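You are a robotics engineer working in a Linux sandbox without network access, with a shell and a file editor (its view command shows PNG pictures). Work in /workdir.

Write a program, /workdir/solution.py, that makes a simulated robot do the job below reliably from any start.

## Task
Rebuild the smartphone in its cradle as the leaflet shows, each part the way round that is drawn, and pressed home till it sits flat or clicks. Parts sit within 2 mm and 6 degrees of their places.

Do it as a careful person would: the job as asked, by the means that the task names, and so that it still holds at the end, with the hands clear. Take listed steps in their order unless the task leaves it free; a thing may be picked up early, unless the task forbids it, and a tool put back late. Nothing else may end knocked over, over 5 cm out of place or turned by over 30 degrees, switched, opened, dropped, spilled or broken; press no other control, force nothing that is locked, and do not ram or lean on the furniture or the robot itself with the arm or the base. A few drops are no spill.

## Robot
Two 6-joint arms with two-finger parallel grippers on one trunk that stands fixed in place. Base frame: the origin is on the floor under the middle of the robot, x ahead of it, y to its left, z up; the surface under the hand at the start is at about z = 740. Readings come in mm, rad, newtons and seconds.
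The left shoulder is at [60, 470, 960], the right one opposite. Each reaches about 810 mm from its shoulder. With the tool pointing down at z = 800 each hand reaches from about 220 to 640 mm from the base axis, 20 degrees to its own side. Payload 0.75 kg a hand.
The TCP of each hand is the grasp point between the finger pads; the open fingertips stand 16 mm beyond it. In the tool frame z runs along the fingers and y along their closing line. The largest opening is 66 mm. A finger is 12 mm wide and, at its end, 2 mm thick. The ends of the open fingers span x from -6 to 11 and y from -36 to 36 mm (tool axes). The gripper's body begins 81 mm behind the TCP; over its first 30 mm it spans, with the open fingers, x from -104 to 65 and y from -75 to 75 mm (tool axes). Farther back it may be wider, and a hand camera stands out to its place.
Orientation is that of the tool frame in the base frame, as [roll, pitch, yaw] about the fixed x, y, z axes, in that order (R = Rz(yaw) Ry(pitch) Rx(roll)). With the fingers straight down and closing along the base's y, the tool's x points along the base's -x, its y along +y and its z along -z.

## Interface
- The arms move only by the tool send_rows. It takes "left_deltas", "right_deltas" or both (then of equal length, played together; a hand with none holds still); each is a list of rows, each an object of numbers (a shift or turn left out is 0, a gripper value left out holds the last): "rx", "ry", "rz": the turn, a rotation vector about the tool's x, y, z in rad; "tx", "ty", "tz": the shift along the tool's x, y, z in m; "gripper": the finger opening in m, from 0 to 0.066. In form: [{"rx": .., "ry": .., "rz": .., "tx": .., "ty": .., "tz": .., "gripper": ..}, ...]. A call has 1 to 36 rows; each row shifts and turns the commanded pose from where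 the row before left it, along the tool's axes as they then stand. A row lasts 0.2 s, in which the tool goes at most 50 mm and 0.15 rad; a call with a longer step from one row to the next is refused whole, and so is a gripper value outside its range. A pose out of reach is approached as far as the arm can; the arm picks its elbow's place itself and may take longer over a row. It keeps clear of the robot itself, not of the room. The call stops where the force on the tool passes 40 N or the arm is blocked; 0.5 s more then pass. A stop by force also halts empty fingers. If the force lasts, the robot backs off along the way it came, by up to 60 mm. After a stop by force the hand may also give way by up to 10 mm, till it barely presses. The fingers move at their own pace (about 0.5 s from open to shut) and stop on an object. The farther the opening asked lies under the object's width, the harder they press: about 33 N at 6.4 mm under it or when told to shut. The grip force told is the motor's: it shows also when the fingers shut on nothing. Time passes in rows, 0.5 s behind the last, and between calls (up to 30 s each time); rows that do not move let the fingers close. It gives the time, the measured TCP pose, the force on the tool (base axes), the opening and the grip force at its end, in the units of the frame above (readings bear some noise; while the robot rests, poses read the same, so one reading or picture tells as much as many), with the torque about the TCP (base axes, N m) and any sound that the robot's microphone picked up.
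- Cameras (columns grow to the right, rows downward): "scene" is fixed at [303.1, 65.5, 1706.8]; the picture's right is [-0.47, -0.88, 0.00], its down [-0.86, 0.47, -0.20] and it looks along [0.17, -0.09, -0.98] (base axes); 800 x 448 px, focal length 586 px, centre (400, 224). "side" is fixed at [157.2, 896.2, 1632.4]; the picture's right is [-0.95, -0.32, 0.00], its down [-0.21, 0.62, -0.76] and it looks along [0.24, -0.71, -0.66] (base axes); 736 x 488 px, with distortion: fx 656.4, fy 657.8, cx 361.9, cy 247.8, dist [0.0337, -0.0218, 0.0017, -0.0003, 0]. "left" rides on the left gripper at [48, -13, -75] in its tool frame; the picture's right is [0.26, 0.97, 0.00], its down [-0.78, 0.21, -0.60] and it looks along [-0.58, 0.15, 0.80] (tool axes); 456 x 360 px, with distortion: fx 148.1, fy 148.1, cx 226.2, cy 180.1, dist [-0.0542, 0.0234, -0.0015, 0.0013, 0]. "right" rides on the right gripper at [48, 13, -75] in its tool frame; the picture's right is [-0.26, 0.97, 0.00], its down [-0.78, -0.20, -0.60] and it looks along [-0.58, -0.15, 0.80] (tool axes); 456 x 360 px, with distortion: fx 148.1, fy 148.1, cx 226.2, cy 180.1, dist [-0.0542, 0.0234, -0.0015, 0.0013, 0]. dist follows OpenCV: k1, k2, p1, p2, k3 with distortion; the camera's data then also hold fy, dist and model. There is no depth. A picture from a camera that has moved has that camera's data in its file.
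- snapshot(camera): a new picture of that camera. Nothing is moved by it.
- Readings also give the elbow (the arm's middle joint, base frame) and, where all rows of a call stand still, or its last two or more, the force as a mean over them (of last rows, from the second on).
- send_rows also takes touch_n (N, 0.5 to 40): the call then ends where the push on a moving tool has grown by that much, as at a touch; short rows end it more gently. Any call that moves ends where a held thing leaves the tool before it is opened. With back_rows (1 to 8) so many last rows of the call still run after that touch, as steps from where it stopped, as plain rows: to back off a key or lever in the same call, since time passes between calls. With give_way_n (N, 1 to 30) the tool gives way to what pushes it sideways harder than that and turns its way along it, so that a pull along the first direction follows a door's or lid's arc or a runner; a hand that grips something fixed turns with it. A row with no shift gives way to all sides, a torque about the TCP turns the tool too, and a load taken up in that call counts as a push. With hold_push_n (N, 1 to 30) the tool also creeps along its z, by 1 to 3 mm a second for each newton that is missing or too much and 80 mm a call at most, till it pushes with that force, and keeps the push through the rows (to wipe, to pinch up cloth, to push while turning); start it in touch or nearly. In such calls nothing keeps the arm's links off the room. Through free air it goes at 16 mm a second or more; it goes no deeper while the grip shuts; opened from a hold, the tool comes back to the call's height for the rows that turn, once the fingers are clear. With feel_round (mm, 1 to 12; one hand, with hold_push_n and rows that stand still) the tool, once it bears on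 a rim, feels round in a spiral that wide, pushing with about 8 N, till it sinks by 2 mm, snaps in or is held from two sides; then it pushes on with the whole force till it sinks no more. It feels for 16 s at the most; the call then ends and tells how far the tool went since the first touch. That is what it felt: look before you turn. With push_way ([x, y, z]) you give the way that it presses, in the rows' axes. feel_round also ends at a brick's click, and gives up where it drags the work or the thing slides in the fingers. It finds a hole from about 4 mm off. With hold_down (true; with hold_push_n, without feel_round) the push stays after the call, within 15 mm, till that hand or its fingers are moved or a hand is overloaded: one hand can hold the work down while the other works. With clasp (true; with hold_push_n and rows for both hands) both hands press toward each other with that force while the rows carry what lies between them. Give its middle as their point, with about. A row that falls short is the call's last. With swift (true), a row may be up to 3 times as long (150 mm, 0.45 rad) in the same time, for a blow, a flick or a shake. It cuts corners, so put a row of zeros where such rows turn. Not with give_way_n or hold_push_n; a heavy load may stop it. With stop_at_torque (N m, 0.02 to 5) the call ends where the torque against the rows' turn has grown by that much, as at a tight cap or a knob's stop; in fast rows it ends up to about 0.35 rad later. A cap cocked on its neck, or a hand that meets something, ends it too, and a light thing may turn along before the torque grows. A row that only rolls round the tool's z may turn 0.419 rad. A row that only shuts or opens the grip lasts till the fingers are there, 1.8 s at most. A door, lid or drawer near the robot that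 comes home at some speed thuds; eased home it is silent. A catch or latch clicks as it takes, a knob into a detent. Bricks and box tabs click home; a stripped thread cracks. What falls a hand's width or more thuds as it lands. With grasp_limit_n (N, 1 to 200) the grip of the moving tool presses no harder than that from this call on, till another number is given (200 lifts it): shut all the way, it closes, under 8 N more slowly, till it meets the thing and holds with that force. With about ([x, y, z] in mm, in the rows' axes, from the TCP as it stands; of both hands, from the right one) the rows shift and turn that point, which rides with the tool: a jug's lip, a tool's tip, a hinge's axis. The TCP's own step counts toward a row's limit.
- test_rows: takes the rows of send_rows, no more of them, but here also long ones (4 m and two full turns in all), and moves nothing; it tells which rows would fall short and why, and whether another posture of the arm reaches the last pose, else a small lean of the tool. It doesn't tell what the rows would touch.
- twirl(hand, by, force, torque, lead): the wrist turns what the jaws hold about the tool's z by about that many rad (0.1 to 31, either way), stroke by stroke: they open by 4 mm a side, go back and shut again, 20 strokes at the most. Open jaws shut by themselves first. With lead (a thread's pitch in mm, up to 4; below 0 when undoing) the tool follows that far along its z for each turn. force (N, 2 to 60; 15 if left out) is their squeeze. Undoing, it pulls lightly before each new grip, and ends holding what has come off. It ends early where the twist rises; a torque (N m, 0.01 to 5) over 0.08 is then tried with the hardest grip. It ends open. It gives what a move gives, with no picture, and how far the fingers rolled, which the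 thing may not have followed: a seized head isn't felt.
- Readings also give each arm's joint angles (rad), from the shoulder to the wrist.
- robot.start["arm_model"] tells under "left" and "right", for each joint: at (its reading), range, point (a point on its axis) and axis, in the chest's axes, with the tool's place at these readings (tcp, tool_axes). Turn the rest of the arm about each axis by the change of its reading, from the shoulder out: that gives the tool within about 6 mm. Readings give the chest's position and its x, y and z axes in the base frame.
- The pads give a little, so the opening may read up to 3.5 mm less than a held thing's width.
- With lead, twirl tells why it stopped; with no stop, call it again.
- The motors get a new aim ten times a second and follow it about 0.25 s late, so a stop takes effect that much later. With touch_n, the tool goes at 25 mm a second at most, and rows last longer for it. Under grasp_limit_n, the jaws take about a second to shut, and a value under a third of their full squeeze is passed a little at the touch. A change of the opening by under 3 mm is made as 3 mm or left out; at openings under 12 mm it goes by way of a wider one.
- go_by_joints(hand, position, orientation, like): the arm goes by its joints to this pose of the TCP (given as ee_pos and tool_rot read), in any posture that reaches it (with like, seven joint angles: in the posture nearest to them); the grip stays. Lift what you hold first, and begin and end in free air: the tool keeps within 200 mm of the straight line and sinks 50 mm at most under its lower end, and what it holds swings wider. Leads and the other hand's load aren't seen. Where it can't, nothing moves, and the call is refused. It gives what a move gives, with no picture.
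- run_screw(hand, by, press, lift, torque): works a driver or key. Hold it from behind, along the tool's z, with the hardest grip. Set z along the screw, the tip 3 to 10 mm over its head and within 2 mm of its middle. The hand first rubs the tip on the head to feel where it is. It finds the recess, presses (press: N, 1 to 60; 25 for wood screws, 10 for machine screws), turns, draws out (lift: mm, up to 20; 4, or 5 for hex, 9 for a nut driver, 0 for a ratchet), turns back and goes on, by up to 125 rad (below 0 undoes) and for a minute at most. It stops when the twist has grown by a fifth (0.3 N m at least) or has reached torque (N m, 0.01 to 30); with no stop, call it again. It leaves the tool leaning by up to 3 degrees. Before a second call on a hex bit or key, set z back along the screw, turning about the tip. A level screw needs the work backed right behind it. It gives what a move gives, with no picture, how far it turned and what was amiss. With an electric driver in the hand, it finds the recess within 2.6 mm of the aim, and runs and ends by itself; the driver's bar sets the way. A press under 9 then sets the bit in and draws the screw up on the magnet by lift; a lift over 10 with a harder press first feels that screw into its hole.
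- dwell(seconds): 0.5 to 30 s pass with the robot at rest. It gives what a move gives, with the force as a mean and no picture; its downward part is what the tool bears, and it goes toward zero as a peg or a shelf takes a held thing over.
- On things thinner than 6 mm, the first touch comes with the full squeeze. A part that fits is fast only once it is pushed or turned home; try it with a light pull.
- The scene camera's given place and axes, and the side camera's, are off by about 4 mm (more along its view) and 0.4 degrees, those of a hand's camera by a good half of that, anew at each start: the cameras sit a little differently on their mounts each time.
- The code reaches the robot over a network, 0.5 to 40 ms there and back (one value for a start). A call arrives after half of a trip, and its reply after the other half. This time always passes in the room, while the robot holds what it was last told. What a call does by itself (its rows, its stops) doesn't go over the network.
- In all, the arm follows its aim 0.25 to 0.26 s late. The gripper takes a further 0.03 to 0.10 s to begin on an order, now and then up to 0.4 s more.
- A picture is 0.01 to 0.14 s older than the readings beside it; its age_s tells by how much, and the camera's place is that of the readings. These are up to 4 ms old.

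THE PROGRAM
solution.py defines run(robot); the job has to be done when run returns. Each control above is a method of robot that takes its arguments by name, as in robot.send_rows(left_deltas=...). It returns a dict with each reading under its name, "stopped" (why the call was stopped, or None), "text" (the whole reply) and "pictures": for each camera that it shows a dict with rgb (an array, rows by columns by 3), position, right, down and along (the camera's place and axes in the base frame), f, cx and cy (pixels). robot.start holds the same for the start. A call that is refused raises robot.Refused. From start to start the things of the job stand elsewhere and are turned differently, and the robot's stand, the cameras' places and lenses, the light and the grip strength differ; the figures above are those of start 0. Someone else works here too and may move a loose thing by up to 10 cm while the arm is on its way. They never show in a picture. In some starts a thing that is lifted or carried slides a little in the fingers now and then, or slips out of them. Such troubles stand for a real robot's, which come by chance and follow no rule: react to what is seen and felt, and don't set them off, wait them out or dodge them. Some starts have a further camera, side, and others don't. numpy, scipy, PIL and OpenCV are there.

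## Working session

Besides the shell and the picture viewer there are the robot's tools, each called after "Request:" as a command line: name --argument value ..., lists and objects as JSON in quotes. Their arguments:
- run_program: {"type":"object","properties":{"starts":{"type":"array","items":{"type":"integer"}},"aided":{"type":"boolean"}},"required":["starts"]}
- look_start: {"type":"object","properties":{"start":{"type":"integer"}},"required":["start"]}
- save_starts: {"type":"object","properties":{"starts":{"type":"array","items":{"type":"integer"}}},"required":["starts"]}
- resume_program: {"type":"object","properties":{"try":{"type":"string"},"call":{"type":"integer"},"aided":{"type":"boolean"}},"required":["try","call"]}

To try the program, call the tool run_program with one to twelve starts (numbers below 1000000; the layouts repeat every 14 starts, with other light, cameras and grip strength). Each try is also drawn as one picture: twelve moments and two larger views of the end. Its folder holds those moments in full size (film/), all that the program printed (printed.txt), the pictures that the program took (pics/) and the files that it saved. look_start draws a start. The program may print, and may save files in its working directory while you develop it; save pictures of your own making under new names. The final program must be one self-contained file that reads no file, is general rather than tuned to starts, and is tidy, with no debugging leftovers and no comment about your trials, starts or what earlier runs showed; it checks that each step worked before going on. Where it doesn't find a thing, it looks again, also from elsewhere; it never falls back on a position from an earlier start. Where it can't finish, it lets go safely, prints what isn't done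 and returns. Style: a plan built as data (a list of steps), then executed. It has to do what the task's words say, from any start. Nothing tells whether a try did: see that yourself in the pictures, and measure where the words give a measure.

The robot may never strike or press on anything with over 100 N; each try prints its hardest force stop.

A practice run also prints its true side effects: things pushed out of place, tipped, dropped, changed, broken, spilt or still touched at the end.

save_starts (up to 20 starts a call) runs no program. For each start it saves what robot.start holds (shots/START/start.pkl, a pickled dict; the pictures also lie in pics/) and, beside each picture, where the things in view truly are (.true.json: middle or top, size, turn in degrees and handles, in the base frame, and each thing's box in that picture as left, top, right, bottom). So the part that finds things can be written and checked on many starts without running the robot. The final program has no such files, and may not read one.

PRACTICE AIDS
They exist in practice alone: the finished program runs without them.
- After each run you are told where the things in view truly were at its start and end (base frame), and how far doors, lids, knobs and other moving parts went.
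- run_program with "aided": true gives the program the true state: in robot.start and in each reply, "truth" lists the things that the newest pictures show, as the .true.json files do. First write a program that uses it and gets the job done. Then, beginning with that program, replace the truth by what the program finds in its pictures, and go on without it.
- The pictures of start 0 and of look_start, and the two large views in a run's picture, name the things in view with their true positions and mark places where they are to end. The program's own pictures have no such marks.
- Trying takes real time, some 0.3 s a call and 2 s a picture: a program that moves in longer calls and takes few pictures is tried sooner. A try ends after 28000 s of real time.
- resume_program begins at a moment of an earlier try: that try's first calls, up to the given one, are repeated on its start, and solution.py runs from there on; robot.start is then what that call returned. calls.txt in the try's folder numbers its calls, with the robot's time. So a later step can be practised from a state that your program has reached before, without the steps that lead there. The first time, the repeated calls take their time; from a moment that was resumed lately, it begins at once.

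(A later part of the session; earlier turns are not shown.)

```bash
cd /workdir; sed -n 294,306p src/f_job.py; cat src/a_head.py src/b_models.py
```

```text
                return False
            if above:
                arm.settle(raised(belief.pose(name) @ grip.pose, above), 1.5, 1.5, tries=3)
        arm.open(opening, rest=0)
        T = belief.pose(name) @ grip.pose
        arm.settle(raised(T, clear + 3), 1., 1.5, tries=4)
        if arm.settle(T, .9, .5, rise=clear + 3, tries=12):
            note('   at', apply(T, TIP) - arm.tip(), 'opening', opening)  #D
            if height < THIN and not self.overhangs(name):
                arm.lead(arm.pose(), 1.5 * DOWN)
            arm.shut(16 if height < THIN else 30)
        note('   shut', apply(T, TIP) - arm.tip(), 'width', arm.opening, 'of', grip.across, level=1 if -1.6 < arm.opening - grip.across < .5 else 0)  #D
        if not -2.2 < arm.opening - grip.across < 1:
"""Rebuilds the smartphone in its cradle.

The arms read their own pose only roughly, so the hand cameras do the measuring: drawn models of the parts are
matched to the pictures, and one Kalman filter keeps the poses of all things together with the arms' errors.
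Lengths are in mm, angles in rad. The x axis of each thing runs along the phone, toward its camera end.
"""
import os                                                   #D
os.environ['OPENBLAS_NUM_THREADS'] = '1'                    #D
import sys, pickle, time; sys.path.insert(0, '/workdir/dev')  #D
from collections import Counter, namedtuple
from itertools import product

import cv2
import numpy as np
from scipy import ndimage
from scipy.spatial import ConvexHull
from scipy.spatial.transform import Rotation
cv2.setNumThreads(1)                                        #D
np.set_printoptions(precision=2, suppress=True, linewidth=200)  #D


# ------------------------------------------------------------------------------------------------ poses

def turn(vector):
    return cv2.Rodrigues(np.asarray(vector, float))[0]


def pose_of(R=None, position=(0, 0, 0)):
    T = np.eye(4)
    if R is not None:
        T[:3, :3] = R
    T[:3, 3] = position
    return T


def flat(x=0., y=0., z=0., yaw=0.):
    return pose_of(turn([0, 0, yaw]), (x, y, z))


def raised(T, by):
    return flat(z=by) @ T


def twist(d):
    return pose_of(turn(d[3:]), d[:3])


def untwist(T):
    return np.r_[T[:3, 3], Rotation.from_matrix(T[:3, :3]).as_rotvec()]


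def inv(T):
    return pose_of(T[:3, :3].T, -T[:3, :3].T @ T[:3, 3])


def apply(T, points):
    return np.asarray(points, float) @ T[:3, :3].T + T[:3, 3]


def yaw_of(T):
    return np.arctan2(T[1, 0], T[0, 0])


def adjoint(T):
    R = T[:3, :3]
    return np.block([[R, np.cross(T[:3, 3], R.T).T], [np.zeros((3, 3)), R]])


def spread(shift, height, tilt, yaw):
    return np.array([shift, shift, height, tilt, tilt, yaw], float)
# ------------------------------------------------------------------------------------------------ things

TABLE_Z, MAT_HEIGHT, STAND_HEIGHT = 740., 6., 7.
PLAY = .37
SIGNS = list(product((-1, 1), repeat=2))

# size: length, width, height.  host, seat: what takes the part, and where.  mat, stand: where it is laid out.
# bite: height of the fingertips over its underside.  period: the turn in degrees after which it looks the same.
# hover: the height over its seat at which it is let go, or None if it has to be drawn in between its brackets.
Part = namedtuple('Part', 'size host seat mat stand bite period hover clicks')
FRAME = 'screen frame'
PARTS = {
    FRAME: Part((136, 60, 4.4), 'cradle', (0, 0, 11.85), 'wide mat', (52, -45), .6, 360, .3, False),
    'earpiece': Part((10, 18, 4.5), FRAME, (55.8, -17.5, 4.4), 'module mat', (85, -62), 1.5, 180, None, False),
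    'wide camera': Part((12, 12, 6), FRAME, (54.8, 3, 4.4), 'module mat', (85, 0), 3, 90, 3., True),
    'main camera': Part((14, 14, 7), FRAME, (53.8, 19.5, 4.4), 'module mat', (85, 62), 3.8, 90, 3., True),
    'vibration unit': Part((16, 11, 5), FRAME, (-51.6, -21.2, 4.4), 'module mat', (30, -62), 1.7, 180, None, False),
    'loudspeaker': Part((18, 22, 5), FRAME, (-51.6, 15.6, 4.4), 'module mat', (30, 62), 1.7, 180, None, False),
    'charging socket': Part((18, 14, 5), FRAME, (-51.6, -5.55, 4.4), 'module mat', (30, 0), 2.3, 360, 3., True),
    'main board': Part((24, 53, 2), FRAME, (31.6, 0, 4.4), 'wide mat', (-85, -45), .4, 360, None, False),
    'card reader': Part((14, 17, 2.9), 'main board', (0, -14.2, 2), 'module mat', (-25, -35), .3, 180, 3., True),
    'chip shield': Part((18, 24, 2.9), 'main board', (0, 11.5, 2), 'module mat', (-25, 35), .3, 180, 3., True),
    'battery': Part((56, 53, 4.5), FRAME, (-11.5, 0, 4.4), 'wide mat', (-85, 45), 1.2, 360, None, False),
    'speaker cover': Part((18, 55, 1.5), FRAME, (-51.6, 0, 9.7), 'module mat', (-82, -45), -1.3, 180, 2.4, True),
    'board cover': Part((24, 55, 1.5), FRAME, (31.6, 0, 9.7), 'module mat', (-82, 45), -1.3, 180, 2.4, True),
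    'back cover': Part((136, 60, 9), FRAME, (0, 0, 4.4), None, None, 4., 360, 2.6, True),
}
MATS = {'module mat': (230, 190), 'wide mat': (260, 190)}

UNKNOWN, SHADOWY = '?', 'nest'
PAINTS = dict(
    table=(106, 134, 147), mat=(185, 182, 165), stand=(120, 117, 103), finger=(34, 33, 31), plate=(62, 64, 66),
    nest=(180, 178, 160), screw=(190, 190, 185), ochre=(170, 134, 35),
    yellow=(205, 165, 52), black=(30, 30, 30), metal=(142, 144, 140), pocket=(114, 116, 114), brass=(188, 153, 65),
    charcoal=(56, 56, 54), ring=(176, 176, 170), lens=(35, 35, 35), iris=(54, 66, 118), red=(172, 68, 53),
    slot=(58, 48, 45), cone=(90, 92, 90), blue=(60, 93, 150), tin=(188, 188, 180), chip=(48, 50, 54),
    white=(220, 216, 198), silver=(203, 202, 194), orange=(155, 83, 40), copper=(178, 113, 62), dot=(80, 58, 40),
    gold=(215, 188, 82), green=(55, 107, 70), clip=(120, 135, 115), grey=(128, 130, 128), band=(205, 168, 45),
    print=(115, 115, 112), teal=(55, 138, 126), island=(62, 64, 62))


def rect(length, width, x=0., y=0., radius=0.):
    arc = np.linspace(0, np.pi / 2, 4 if radius > 1.6 else 2) if radius else [0.]
    return np.array([(x + a * (length / 2 - radius) + radius * np.cos(t + i * np.pi / 2),
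                      y + b * (width / 2 - radius) + radius * np.sin(t + i * np.pi / 2))
                     for i, (a, b) in enumerate([(1, 1), (-1, 1), (-1, -1), (1, -1)]) for t in arc])


def disc(diameter, x=0., y=0.):
    t = np.arange(14) * np.pi / 7
    return np.c_[x + .508 * diameter * np.cos(t), y + .508 * diameter * np.sin(t)]


def arrow(tail, tip, half_width):
    return np.array([(tip, 0), (tail, half_width), (tail, -half_width)], float)


def at_height(outline, z):
    return np.c_[outline, np.full(len(outline), float(z))]


def decals(z, *marks):
    return [(at_height(outline, z + .01 * (i + 1)), paint) for i, (outline, paint) in enumerate(marks)]


def prism(outline, bottom, top, paint, top_outline=None):
    """The faces of an upright body; its sides are painted by the way they face, as they catch the light differently."""
    low, high = at_height(outline, bottom), at_height(outline if top_outline is None else top_outline, top)
    faces = [(high, paint)]
    for i in range(-1, len(low) - 1):
        out = np.cross(low[i + 1] - low[i], high[i] - low[i])
        way = int(np.round(np.arctan2(out[1], out[0]) / (np.pi / 2) + .01)) % 4
        faces.append((np.array([low[i], low[i + 1], high[i + 1], high[i]]), f'{paint}|{way}'))
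    return faces


def hull(points, paint):
    shell = ConvexHull(points)
    rings = [(points[corners], plane[:3]) for corners, plane in zip(shell.simplices, shell.equations)]
    return [(r if np.cross(r[1] - r[0], r[2] - r[0]) @ out > 0 else r[::-1], paint) for r, out in rings]


def brackets(name, paint, height):
    """The four corner pieces that hold a part on its host."""
    (length, width, _), (x, y, z) = PARTS[name].size, PARTS[name].seat
    a, b = length / 2 + PLAY, width / 2 + PLAY
    return [face for i, j in SIGNS
            for outline in (rect(4, 1, x + i * (a - 1), y + j * (b + .5)), rect(1, 4, x + i * (a + .5), y + j * (b - 1)))
            for face in prism(outline, z, z + height, paint)]


class Shape:
    """Flat convex faces, each a ring of corners with a paint."""

    def __init__(self, faces):
        self.paints = [paint for _, paint in faces]
        self.corners = np.vstack([ring for ring, _ in faces])
        self.first = np.cumsum([0] + [len(ring) for ring, _ in faces])
        self.next = np.arange(len(self.corners)) + 1
        self.next[self.first[1:] - 1] = self.first[:-1]
        normals = np.add.reduceat(np.cross(self.corners, self.corners[self.next]), self.first[:-1])
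        self.normals = normals / np.maximum(np.linalg.norm(normals, axis=1), 1e-9)[:, None]


def part_shape(name, paint, *marks, radius=0., proud=.35, more=()):
    length, width, height = PARTS[name].size
    return Shape(prism(rect(length, width, radius=radius), 0, height, paint) + decals(height + proud, *marks) + list(more))


def frame_shape():
    held = [name for name, part in PARTS.items() if part.host == FRAME and 'cover' not in name]
    pockets = [(rect(*np.subtract(PARTS[name].size[:2], 2), *PARTS[name].seat[:2]), 'pocket') for name in held]
    outline = rect(136, 59.6, radius=6)
    return Shape(prism(outline, 0, 2.6, 'chip')[1:] + prism(outline, 2.6, 4.4, 'metal')
                 + decals(4.4, *pockets) + decals(4.6, (arrow(-10, 10.2, 13), 'yellow'))
                 + [face for name in held for face in brackets(name, 'black', 1.5)]
                 + [face for i in (-1, 1) for face in prism(rect(1.07, 23.6, i * 65.4), 4.4, 6.6, 'black')])


def cradle_shape():
    faces = prism(rect(175.3, 99.35, radius=4.8), -5.5, 0, 'plate')
    faces += decals(0, (arrow(-14.1, 16, 18), 'ochre'), (arrow(72, 86.4, 10.3), 'ochre'))
    for i in (-1, 1):
        faces += prism(rect(29.5, 70.5, i * 58.6), 0, 11.85, 'nest')
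    for i, j in SIGNS:
        faces += decals(1.35, (disc(7.1, i * 80.6, j * 42.75), 'screw'), (disc(3.1, i * 80.6, j * 42.75), 'plate'))
        for guide in (rect(3.4, 18, i * 70.1, j * 21.4), rect(21.1, 3.4, i * 61.25, j * 32.1)):
            faces += prism(guide, 11.85, 15.2, 'nest')
    return Shape(faces)


def mat_shape(mat):
    stands = [rect(.6 * part.size[0], .6 * part.size[1], *part.stand) for part in PARTS.values() if part.mat == mat]
    return Shape(prism(rect(*MATS[mat], radius=7.5), -MAT_HEIGHT, 0, 'mat')
                 + [face for outline in stands for face in prism(outline, 0, STAND_HEIGHT, 'stand')])


def finger_shape(opening):
    """The fingers in the tool's axes; only their ends are drawn, what lies behind them just hides the view."""
    end = np.array([(8.4, .1, 16.6), (-1.5, .1, 16.6), (8.4, 1.5, 16.6), (-1.5, 1.5, 16.6),
                    (15.7, 2.8, -15), (-11.55, 2.8, -15), (15.9, 12.95, -15), (-7.55, 12.95, -15)])
    root = np.array([(15.5, 2.5, -14), (-13, 2.5, -14), (15.5, 13, -14), (-10, 13, -14), (24, 4.5, -44), (24, 24, -44),
                     (27, 5.5, -54), (27, 25, -54), (-28, 6, -55), (-28, 25, -55), (24, 6, -72), (24, 26, -72),
                     (-28, 7, -72), (-28, 26, -72)])
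    return Shape([face for side in (-1, 1) for points, paint in ((end, 'finger'), (root, UNKNOWN))
                  for face in hull((points + (0, opening / 2, 0)) * (1, side, 1), paint)])


SHAPES = {name: part_shape(name, *paints, **options) for name, paints, options in [
    ('main camera', ['brass', (disc(11.2), 'ring'), (disc(9.3), 'lens'), (disc(4.2), 'iris')], dict(proud=.45)),
    ('wide camera', ['charcoal', (disc(9.8), 'ring'), (disc(7.8), 'lens'), (disc(3.7), 'iris')], {}),
    ('earpiece', ['red', (rect(3.7, 12.7, radius=1.2), 'slot')], {}),
    ('loudspeaker', ['charcoal', (rect(12.3, 16.4, radius=2.5), 'ring'), (rect(8, 12, radius=2), 'cone')], {}),
    ('charging socket', ['blue', (rect(8.2, 9.2, -4.5), 'tin'), (rect(3.8, 3.8, 4.65, 3), 'chip'),
                         (rect(1.2, 2.4, 5.6, -3.5), 'tin'), (rect(1.2, 2.4, 3.1, -3.5), 'tin')], {}),
    ('vibration unit', ['silver', (rect(10.7, 5.7), 'orange')], {}),
    ('chip shield', ['copper', *[(disc(1.5, x, y), 'dot') for x in (-4, 4) for y in (-7, 0, 7)]], {}),
    ('card reader', ['white', (rect(8, 10, radius=1), 'gold'), (rect(8, .4), 'dot')], {}),
    ('board cover', ['grey', (rect(1.65, 18, 6, -14), 'gold'), (rect(1.65, 18, -6, 14), 'gold')], dict(radius=1)),
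    ('speaker cover', ['charcoal', (rect(1.65, 18, 4.5, -14), 'gold'), (rect(1.65, 18, -4.5, 14), 'gold')], dict(radius=1)),
    ('main board', ['green', (rect(8.8, 8.8, 1, 14.9), 'chip'), (rect(5.8, 4.8, 3, 4.9), 'chip'),
                    (rect(2.2, 1.2, -3.9, 7.9), 'white'), (rect(1.2, 2.2, -3.9, 4.9), 'white'),
                    *[(rect(1.8, 3, x, y), 'gold') for x in (-3.5, 0, 3.5) for y in (-16.1, -11.6)]],
     dict(proud=0, more=brackets('chip shield', 'clip', 1.2) + brackets('card reader', 'black', 1.2))),
    ('battery', ['charcoal', (rect(9.45, 51.4, 22.2), 'band'), (rect(7, 27, 8.2, 8), UNKNOWN), (rect(2.6, 42.5, -.7, -.3), 'print'),
                 *[(rect(1.5, 21.7 + end, -7.3 - 2.9 * i, (21.7 - end) / 2), 'print') for i, end in enumerate((16, 22, 21, 15, 15, 19))]],
     dict(proud=.1)),
    ('back cover', ['teal', (rect(16.8, 32.3, 53.9, 11.5, radius=4), 'island'), (disc(12.2, 54, 19.6), 'ring'),
                    (disc(9.6, 54, 19.6), 'lens'), (disc(10.4, 54, 3), 'ring'), (disc(8.3, 54, 3), 'lens'),
                    (rect(7, 30, -42.5), UNKNOWN)], dict(radius=6, proud=.5)),
]}
SHAPES.update({FRAME: frame_shape(), 'cradle': cradle_shape(), **{mat: mat_shape(mat) for mat in MATS}})
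TABLE = Shape(decals(TABLE_Z, (rect(450, 1100, 530), 'table')))
```

```bash
cd /workdir; cat src/d_arm.py src/e_sight.py
```

```text
# ------------------------------------------------------------------------------------------------ belief

class Belief:
    """A Kalman filter over the arms' joint offsets and the poses of things, each relative to its parent."""

    def __init__(self):
        self.local, self.parent, self.slot, self.readings = {}, {}, {}, {}
        self.cov = np.zeros((0, 0))

    def put(self, name, parent, value, sigma):
        if name not in self.slot:
            self.slot[name] = slice(len(self.cov), len(self.cov) + 6)
            self.cov = np.pad(self.cov, (0, 6))
        self.local[name], self.parent[name] = value, parent
        self.cov[self.slot[name]] = self.cov[:, self.slot[name]] = 0
        self.loosen(name, sigma)

    def loosen(self, name, sigma):
        self.cov[self.slot[name], self.slot[name]] += np.diag(np.square(sigma))

    def fade(self, name, keep, sigma):
        self.local[name] = twist(keep * untwist(self.local[name]))
        self.cov[self.slot[name]] *= keep
        self.cov[:, self.slot[name]] *= keep
        self.loosen(name, sigma * np.sqrt(1 - keep ** 2))

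    def locate(self, name, seen_from=None):
        """A pose, and how it changes with the state, in its own axes."""
        T, J = np.eye(4), np.zeros((6, len(self.cov)))
        if name is not None:
            local, own = self.local[name], np.eye(6)
            if name in self.readings:
                remainder, angles = self.readings[name]
                local, own = forward(angles + self.local[name])
                local = remainder @ local
            T, J = self.locate(self.parent[name])
            T, J = T @ local, adjoint(inv(local)) @ J
            J[:, self.slot[name]] += own
        if seen_from is not None:
            origin, K = self.locate(seen_from)
            T = inv(origin) @ T
            J = J - adjoint(inv(T)) @ K
        return T, J

    def pose(self, name, seen_from=None):
        return self.locate(name, seen_from)[0]

    def hand_over(self, name, parent, sigma):
        T, J = self.locate(name, parent)
        self.cov[self.slot[name]] = J @ self.cov
        self.cov[:, self.slot[name]] = self.cov @ J.T
        self.local[name], self.parent[name] = T, parent
        self.loosen(name, sigma)

    def learn(self, J, prior, shift, information):
        """Takes in that the quantity J, expected within the covariance prior, is best estimated as shift."""
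        gain = self.cov @ J.T @ np.linalg.inv(prior)
        step = gain @ shift
        self.cov -= gain @ (prior - np.linalg.inv(np.linalg.inv(prior) + information)) @ gain.T
        self.cov = (self.cov + self.cov.T) / 2
        for name, slot in self.slot.items():
            self.local[name] = self.local[name] + step[slot] if name in self.readings else self.local[name] @ twist(step[slot])

    def family(self, name, without=()):
        children = [child for child, parent in self.parent.items() if parent == name and child not in without]
        return [name] + [member for child in children for member in self.family(child, without)]


# ------------------------------------------------------------------------------------------------ arms

SIDE = {'left': 1, 'right': -1}
SHOULDER = {hand: np.array([60., 470. * side, 960.]) for hand, side in SIDE.items()}
LINKS = [(0, 0, 0), (0, 0, 0), (59.55, 0, 300), (300, 0, 0), (0, 0, 0), (0, 0, 0)]
AXES = np.eye(3)[[2, 1, 1, 0, 1, 0]]
WRIST_TO_TOOL = pose_of([[0, 0, 1], [0, 1, 0], [-1, 0, 0]], (199.7, 0, 0))
JOINT_STOPS = np.array([(-3.05, -1.8, .25, -3.05, -1.8, -3.04), (3.05, 1.215, 3.1, 3.05, 2.19, 3.04)])
WORKING_RANGE = np.array([(-2.5, -1.5, .5, -2.2, .2, -2.9), (2.5, 1.175, 2.7, 2.2, 2.05, 2.9)])
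FRICTION = np.array([7, 16, 11, 4, 4, 5]) * 1e-3
STIFFNESS = np.array([75, 200, 170, 23, 28, 10]) * 1e3
LEVERS = spread(1, 1, 200, 200)
WOBBLE = spread(.5, .5, .005, .005)
TIP = np.array([3.5, 0, 16.6])
HAND_OUTLINE = np.array([(x, side * y, z) for x, y, z in ((-104, 35, -96), (65, 40, -81), (0, 75, -81), (3.5, 36, 16.6))
                         for side in (-1, 1)])


def forward(angles):
    """The tool's pose from the shoulder at these joint angles, and its Jacobian in the tool's own axes."""
    T, points, axes = np.eye(4), [], []
    for angle, axis, link in zip(angles - (0, 0, np.pi / 2, 0, 0, 0), AXES, LINKS):
        T = T @ pose_of(turn(axis * angle), link)
        points.append(T[:3, 3])
        axes.append(T[:3, :3] @ axis)
    T = T @ WRIST_TO_TOOL
    return T, np.hstack([np.cross(axes, T[:3, 3] - points) @ T[:3, :3], axes @ T[:3, :3]]).T


def backward(T):
    """Joint angles (elbow up, wrist bent down) for a tool pose; out of reach, the elbow comes out too straight."""
    wrist = T @ inv(WRIST_TO_TOOL)
    x, y, z = wrist[:3, 3]
    upper, fore, crook = np.hypot(*LINKS[2][::2]), LINKS[3][0], np.arctan2(*LINKS[2][::2])
    bend = np.arccos(np.clip((x * x + y * y + z * z - upper ** 2 - fore ** 2) / (2 * upper * fore), -1, 1))
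    waist = np.arctan2(y, x)
    shoulder = np.arctan2(np.hypot(x, y), z) - np.arctan2(fore * np.sin(bend), upper + fore * np.cos(bend)) - crook
    R = (turn([0, 0, waist]) @ turn([0, shoulder + bend + crook - np.pi / 2, 0])).T @ wrist[:3, :3]
    return np.array([waist, shoulder, bend + crook,
                     np.arctan2(R[1, 0], -R[2, 0]), np.arccos(np.clip(R[0, 0], -1, 1)), np.arctan2(R[0, 1], R[0, 2])])


def tip_jacobian(angles):
    tool, J = forward(angles)
    return tool[:3, :3] @ (adjoint(pose_of(None, -TIP)) @ J)[:3]


def leaning(heading, lean, height=0.):
    """The tool's pose when the fingers point toward heading, lean from the plumb line and end at this height."""
    R = turn([0, 0, heading]) @ turn([0, -lean, 0]) @ np.diag([1., -1, -1])
    point = TIP - (5 * np.clip(lean / .4, -1, 1), 0, 0)
    lowest = min(R[2] @ (TIP + (x, 0, 0) - point) for x in (-6, 6))
    return pose_of(R, (0, 0, height - lowest) - R @ point)


def row_between(A, B):
    step = untwist(inv(A) @ B) * (1e-3, 1e-3, 1e-3, 1, 1, 1)
    return dict(zip(('tx', 'ty', 'tz', 'rx', 'ry', 'rz'), map(float, step)))


class Dropped(Exception):
    pass


class Arm:
    """Leads one soft arm by the aims of its joints, allowing for their friction and for the sag it has met."""

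    def __init__(self, robot, belief, hand):
        self.robot, self.belief, self.hand = robot, belief, hand
        self.base, self.joints, self.tool, self.camera = (f'{hand} {what}' for what in ('base', 'joints', 'tool', 'camera'))
        self.sag, self.read, self.blur, self.heard, self.holding = spread(0, 3, 0, 0), None, .7, Counter(), 0.
        belief.put(self.base, None, pose_of(None, SHOULDER[hand]), spread(5, .5, .0005, .001))
        belief.put(self.joints, self.base, np.zeros(6), [.012, .008, .008, .05, .05, .05])
        belief.put(self.tool, self.joints, np.eye(4), WOBBLE)
        self.take(robot.start)
        self.aim = self.angles
        mount = inv(self.read) @ Picture(robot.start['pictures'][hand]).pose
        belief.put(self.camera, self.tool, mount, spread(2.2, 2.2, .006, .006))

    def take(self, reply):
        """Takes in the readings of a reply."""
        def told(what):
            return np.array(reply[f'{self.hand}_{what}'], float)

        read = pose_of(Rotation.from_euler('xyz', told('tool_rot')).as_matrix(), told('ee_pos'))
        if self.read is not None:
            moved = untwist(inv(self.read) @ read) * LEVERS
            self.belief.fade(self.tool, np.exp(-np.linalg.norm(moved) / 200), WOBBLE)
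        mirror = np.array([-1, 1, 1, -1, 1, -1]) if self.hand == 'left' else 1
        self.read, self.angles, self.opening = read, told('joint angles')[[0, 1, 3, 4, 5, 6]] * mirror, float(told('grip_width'))
        self.belief.readings[self.joints] = pose_of(None, -SHOULDER[self.hand]) @ read @ inv(forward(self.angles)[0]), self.angles
        self.heard.update({sound: str(reply.get('heard')).count(sound) for sound in ('snap', 'click', 'pop')})
        self.force, self.time, self.reply = told('wrist_force'), reply['time_s'], {k: v for k, v in reply.items() if k not in ('pictures', 'truth', 'arm_model')}  #D
        news = [l for l in reply['text'].split('\n') if l and not l.startswith(('left_', 'right_', 'time_s', 'chest', 'truth')) and 'joints allow' not in l and 'stops so far' not in l]  #D
        if news and reply is not self.robot.start: note('NEWS', self.time, news)  #D

    def pose(self):
        return self.belief.pose(self.tool)

    def tip(self):
        return apply(self.pose(), TIP)

    def angles_for(self, T):
        """The joint readings at which the tool truly has this pose."""
        local = self.belief.local
        return backward(inv(local[self.base]) @ T @ inv(local[self.tool])) - local[self.joints]

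    def pose_at(self, angles):
        local = self.belief.local
        return local[self.base] @ forward(angles + local[self.joints])[0] @ local[self.tool]

    def reaches(self, T, spare=0.):
        angles = self.angles_for(T)
        return bool(np.all((angles > WORKING_RANGE[0] + spare) & (angles < WORKING_RANGE[1] - spare)))

    def works_at(self, T, spare=0.):
        """Tells whether the hand can come down onto a pose from above."""
        return self.reaches(T, spare) and self.reaches(raised(T, 40), spare)

    def call(self, rows, **options):
        reply = self.robot.send_rows(**{self.hand + '_deltas': rows}, **options)
        self.take(reply)
        ran = not reply['stopped'] and 'out of reach' not in reply['text']
        if not ran:
            self.aim = self.angles
        if self.holding and ('left the tool' in reply['text'] or self.opening < self.holding - 3):
            self.holding = 0.
            raise Dropped
        return ran

    def send(self, aims, opening=None, rest=1, pace=1., **options):
        """Leads the joints' aim through these angles; tells whether all of it ran."""
        legs = []
        for aim in np.clip(aims, *JOINT_STOPS):
            start, count, excess = legs[-1][1] if legs else self.aim, 1, 1
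            while excess >= 1:
                count = int(np.ceil(count * excess))
                stops = [start + (aim - start) * i / count for i in range(count + 1)]
                poses = [forward(angles)[0] for angles in stops]
                steps = np.array([untwist(inv(A) @ B) for A, B in zip(poses, poses[1:])]).reshape(-1, 2, 3)
                excess = (np.linalg.norm(steps, axis=2) / (48, .145)).max() / pace
            legs += zip(map(row_between, poses, poses[1:]), stops[1:])
        if opening is not None:
            legs[0][0]['gripper'] = float(np.clip(opening / 1000, 0, .066))
        legs += [({}, legs[-1][1])] * rest
        for first in range(0, len(legs), 36):
            rows, stops = zip(*legs[first:first + 36])
            self.aim = stops[-1]
            if not self.call(list(rows), **options):
                return False
        return True

    def through(self, path):
        """The aims that lead the joints through these angles against their weight and friction."""
        def against_sag(angles):
            T, J = forward(angles)
            J = np.vstack([T[:3, :3] @ J[:3], T[:3, :3] @ J[3:]]) * LEVERS[:, None]
            return np.linalg.solve(J.T @ J + 100 * np.eye(6), J.T @ (self.sag * LEVERS))

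        return [now + against_sag(now) + FRICTION * np.clip((now - before) / .004, -1, 1)
                for before, now in zip([self.angles] + path, path)]

    def bracing(self, force):
        """What the aims must lie ahead of the joints for the fingertips to push with this force."""
        return np.dot(force, tip_jacobian(self.angles)) / STIFFNESS

    def lead(self, T, force):
        """Leads the tool a short way to a pose while the fingertips push with a force."""
        step = self.angles_for(T) - self.angles
        self.send([aim + self.bracing(force) for aim in self.through([self.angles + step * share for share in (.3, .7, 1)])], rest=2)

    def open(self, to, rest=2):
        self.holding = 0.
        self.send([self.aim], to, rest)

    def shut(self, force):
        self.send([self.aim], 0, rest=7, grasp_limit_n=force)

    def lift_off(self):
        """An aim at which the shoulder alone raises the hand a little; where all joints set off at once, it dips first."""
        aim = self.aim.copy()
        aim[1] = self.through([self.angles - (0, .005, 0, 0, 0, 0)])[0][1]
        return aim

    def rise(self, by, **options):
        T = self.pose()
        self.send([self.lift_off()] + self.through([self.angles_for(raised(T, by * share)) for share in (.4, 1)]), **options)

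    def way_to(self, T, ceiling, load=()):
        """Joint angles that lead up, over and down to a pose, with the hand and its load above a height in between."""
        outline = np.vstack([HAND_OUTLINE, *load])

        def lifted(pose):
            return self.angles_for(raised(pose, max(ceiling - apply(pose, outline)[:, 2].min(), 0)))

        first, last = lifted(self.pose()), lifted(T)
        count = int(np.abs(last - first).max() / .27) + 1
        return [lifted(self.pose_at(first + (last - first) * i / count)) for i in range(count + 1)]

    def run_in(self, T, rise=8., way=(), learn=1., **options):
        """Comes down onto a pose with every joint turning its set way, so that friction holds each back alike each time.

        Returns by how much the fingertips missed it."""
        goal = self.angles_for(T)
        J, wrist = tip_jacobian(goal), np.array([.016 * np.sign(goal[3]), .016, .012])
        run = np.r_[np.linalg.solve(J[:, :3], (0, 0, -rise) - J[:, 3:] @ wrist), wrist]
        ran = self.send([self.lift_off()] + self.through([*way] + [goal - share * run for share in (1, .7, .35, 0)]), **options)
        miss = apply(T, TIP) - self.tip()
        if ran and self.reaches(T, -.03):
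            share = learn if len(way) or np.linalg.norm(miss) < 3.5 else learn / 2
            (A, _), (B, _) = forward(self.angles), forward(goal)
            error = np.r_[B[:3, 3] - A[:3, 3], untwist(B @ inv(A))[3:]]
            self.sag = np.clip(self.sag + share * error, -15 / LEVERS, 15 / LEVERS)
        note(f'   run t={self.time} miss', miss, T[:3, :3] @ untwist(inv(self.pose()) @ T)[3:] * 1e3, 'F', self.force, 'sag', (self.sag * (1, 1, 1, 1e3, 1e3, 1e3)).round(), 'q', self.angles, level=2)  #D
        return miss

    def settle(self, T, aside, height, rise=8., tries=10):
        """Runs in till the fingertips are within these distances of a pose, allowing a little more each time."""
        for i in range(tries):
            miss = self.run_in(T, rise, learn=.4 if i else .7) / (1 + .08 * i)
            if np.hypot(*miss[:2]) < aside and abs(miss[2]) < height:
                return True
        return False
# ------------------------------------------------------------------------------------------------ sight

WORK_DEPTH = 690.


def tones(colours):
    """Colours in terms in which a change of the light is a mere shift."""
    bright = np.maximum(colours[..., :1], 0)
    return np.concatenate([.5 * np.log((bright + 30) / 200), 2 * colours[..., 1:] / (bright + 50)], -1)


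class Sight:
    """Measures and finds things in the pictures of the hand cameras."""

    def __init__(self, robot, belief):
        self.robot, self.belief = robot, belief

    def bodies(self, names, seen_from=None):
        return [(SHAPES[name], self.belief.pose(name, seen_from)) for name in names]

    def others(self, but):
        return [name for name in self.belief.local if name in SHAPES and name not in but]

    def fingers(self, arm):
        return finger_shape(arm.opening), self.belief.pose(arm.tool, arm.camera)

    def picture(self, arm):
        taken = self.robot.snapshot(camera=arm.hand)['pictures'][arm.hand]
        log_picture(self, arm, taken)  #D
        return Picture(taken, arm.blur)

    def match(self, arm, picture, name, without=()):
        """Fits a thing, with what lies on it, to a picture."""
        T, J = self.belief.locate(name, arm.camera)
        prior = J @ self.belief.cov @ J.T + np.diag(np.square(spread(.06, .1, .001, .001)))
        names = [] if name == arm.tool else self.belief.family(name, without)
        still = self.bodies(self.others(names), arm.camera) + [(TABLE, self.belief.pose(None, arm.camera))]
        moving, still = (self.bodies(names, arm.camera), still + [self.fingers(arm)]) if names else ([self.fingers(arm)], still)
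        size = np.abs(moving[0][0].corners[:, :2]).max()
        doubt = np.sqrt(np.diag(prior) @ np.square([1, 1, .3, .3 * size, .3 * size, size])) * picture.focal[0] / np.linalg.norm(T[:3, 3])
        steps = [step for step, limit in ((6, 6), (3, 2.5), (1.7, 1)) if doubt > limit and size > 6 * step] + [1, 1]
        shift, information, template = align(picture, moving, still, T, prior, steps)
        return template, (J, prior, shift, information)

    def accept(self, arm, name, template, finding):
        likeness, support = template.likeness(), template.support()
        log_match(arm, name, template, finding, likeness, support)  #D
        if likeness < .62 or support < (.45 if name in PARTS else .3):
            return False
        self.belief.learn(*finding)
        if likeness > .8:
            arm.blur = float(np.sqrt(np.clip(arm.blur ** 2 + template.softer, .3, 2.5)))
        return True

    def see(self, arm, picture, name, without=()):
        """Tells whether a thing shows where it is believed to be, and takes in its exact pose if so."""
        return self.accept(arm, name, *self.match(arm, picture, name, without))

    def tell_ends_apart(self, arm, picture, name):
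        """Takes a part to lie the other way round if the picture is more like that."""
        def rating(pose):
            self.belief.local[name] = pose
            template = self.match(arm, picture, name)[0]
            return template.likeness() + template.support()

        pose = self.belief.local[name]
        turned = pose @ flat(yaw=np.pi)
        note('   ends', name, '%.2f %.2f' % (rating(pose), rating(turned)), level=2)  #D
        if rating(turned) > rating(pose) + .05:
            self.belief.put(name, self.belief.parent[name], turned, spread(3, 1.5, .05, .1))

    def relief(self, x, y, half, pitch, but):
        """A function that gives the height of the known things under points, for a square around (x, y)."""
        bodies = [(TABLE, np.eye(4))] + self.bodies(self.others(but))
        heights = from_above(bodies, x, y, half, pitch)[2]

        def height_under(points):
            cells = np.clip(np.round((np.asarray(points)[..., :2] - (x, y)) / pitch).astype(int) + len(heights) // 2, 0, len(heights) - 1)
            return heights[cells[..., 1], cells[..., 0]]
        return height_under

    def candidates(self, arm, picture, name, centre, radius, yaws, count):
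        """Level poses around centre at which the picture is more like the thing's top view than like the known things."""
        family = self.belief.family(name)
        bodies, camera = self.bodies(family, name), self.belief.pose(arm.camera)
        corners = np.vstack([apply(T, shape.corners) for shape, T in bodies])
        extent, plane = np.hypot(*corners[:, :2].T).max(), centre[2] + .6 * corners[:, 2].max()
        pitch = max(extent / 45, .8 * (camera[2, 3] - plane) / picture.focal[0])
        half = extent + 6 * pitch
        paints, known, _ = from_above([(TABLE, np.eye(4))] + self.bodies(self.others(family)), *centre[:2], radius + half, pitch)
        steps = (np.arange(len(known)) - len(known) // 2) * pitch
        x, y = np.meshgrid(steps + centre[0], steps + centre[1])
        points = apply(inv(camera), np.c_[x.ravel(), y.ravel(), np.full(x.size, plane)])
        colours, inside = picture.sample(points, 1)
        hidden = grow(raster([self.fingers(arm)], -2, -2, .02, 200, 200)[0] > 0, 2)
        cells = np.clip(np.round((points[:, :2] / np.maximum(points[:, 2:], 1) + 2) / .02), 0, 199).astype(int)
        inside = (inside & ~hidden[cells[:, 1], cells[:, 0]]).reshape(x.shape) & (paints != UNKNOWN)[known] & (x < WORK_DEPTH)
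        image, behind = tones(colours).reshape(*x.shape, 3), tones(np.array([colour_of(paint) for paint in paints]))[known]
        for limit in (.18, .12, .08):
            plain = inside & np.isin(paints, ('table', 'mat'))[known] & (np.linalg.norm((image - behind)[..., 1:], axis=2) < limit)
            image -= np.median((image - behind)[plain], axis=0) if plain.any() else 0

        def misfit(tone):
            return np.float32(np.minimum(np.square(image - tone).sum(2) / .08, 1) * inside)

        def mean_under(layer, mask, weights=1):
            return cv2.matchTemplate(np.float32(layer), np.float32(mask * weights / mask.sum()), cv2.TM_CCORR)

        strange, scores = misfit(behind), []
        gains = {paint: strange - misfit(tones(colour_of(paint))) for shape, _ in bodies for paint in set(shape.paints) & set(PAINTS)}
        for yaw in yaws:
            paints, pattern, _ = from_above([(shape, flat(yaw=yaw) @ T) for shape, T in bodies], 0, 0, half, pitch)
            body = (paints != UNKNOWN)[pattern]
            core, ring = ~grow(~body, 1), grow(body, 5) & ~grow(body, 3)
            drawn = smooth(np.float32(tones(np.array([colour_of(paint) for paint in paints]))[pattern]), .7)
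            drawn -= drawn[core].mean(0)
            colours = sum(mean_under(gains[paint], body, pattern == number) for number, paint in enumerate(paints) if paint in gains)
            common = sum(mean_under(image[..., i], core, drawn[..., i]) for i in range(3))
            variance = mean_under(np.square(image).sum(2), core) - sum(mean_under(image[..., i], core) ** 2 for i in range(3))
            markings = 2 * common / (variance + np.square(drawn[core]).sum(1).mean() + .001) * mean_under(inside, core) ** 3
            scores.append(colours + markings - .7 * mean_under(np.where(inside, strange, .3), ring))
        scores, found = np.array(scores), []
        for _ in range(count):
            which, row, column = np.unravel_index(scores.argmax(), scores.shape)
            found.append(flat(*(centre[:2] + (np.array([column, row]) - scores.shape[1] // 2) * pitch), centre[2], yaws[which]))
            note('     rough %.3f' % scores.max(), found[-1][:2, 3], np.degrees(yaws[which]).round(), level=3)  #D
            for layer, yaw in zip(scores, yaws):
                if np.cos(yaw - yaws[which]) > .7 or len(found) > 2:
                    cv2.circle(layer, (column, row), 8, -9, -1)
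        return found

    def search(self, arm, picture, name, centre, radius, yaws, sigma):
        """Looks for a thing around a point; takes in the best match, or else leaves the belief as it is."""
        belief, loose = self.belief, name in PARTS
        before = dict(belief.local), dict(belief.parent), belief.cov.copy()
        poses = self.candidates(arm, picture, name, np.array(centre, float), radius, yaws, 8)
        if loose:
            poses = self.resting(arm, name, poses, centre, radius)
        results = []
        for pose in poses:
            belief.put(name, None, pose, sigma)
            template, finding = self.match(arm, picture, name)
            results.append((template.likeness() + template.support(), pose, template, finding))
            note('   candidate', name, pose[:3, 3], np.degrees(yaw_of(pose)).round(), '%.2f %.2f' % (template.likeness(), template.support()), level=2)  #D
            if results[-1][0] > 1.5:
                break
        if results:
            _, pose, template, finding = max(results, key=lambda result: result[0])
            belief.put(name, None, pose, sigma)
            if template.support() > .45 and self.accept(arm, name, template, finding):
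                belief.loosen(name, sigma / 2)
                self.see(arm, picture, name)
                return True
        belief.local, belief.parent, belief.cov = before
        return False

    def resting(self, arm, name, poses, centre, radius):
        """Moves poses along the line of sight onto what lies under them, and leaves out those that other parts take up."""
        (length, width, height), eye = PARTS[name].size, self.belief.pose(arm.camera)[:3, 3]
        height_under = self.relief(*centre[:2], radius + 100, 2, self.belief.family(name))
        kept = []
        for pose in poses:
            z = np.median(height_under(apply(pose, at_height(np.vstack([rect(length * s, width * s) for s in (.1, .3, .5)]), 0))))
            x, y, _ = eye + (pose[:3, 3] - eye) * (eye[2] - z - .6 * height) / (eye[2] - pose[2, 3] - .6 * height)
            taken = [other for other in self.others([name, FRAME, 'main board']) if other in PARTS
                     and np.hypot(*(self.belief.pose(other)[:2, 3] - (x, y))) < 7]
            if z > TABLE_Z - 5 and not taken:
                kept.append(flat(x, y, z, yaw_of(pose)))
        return kept
```

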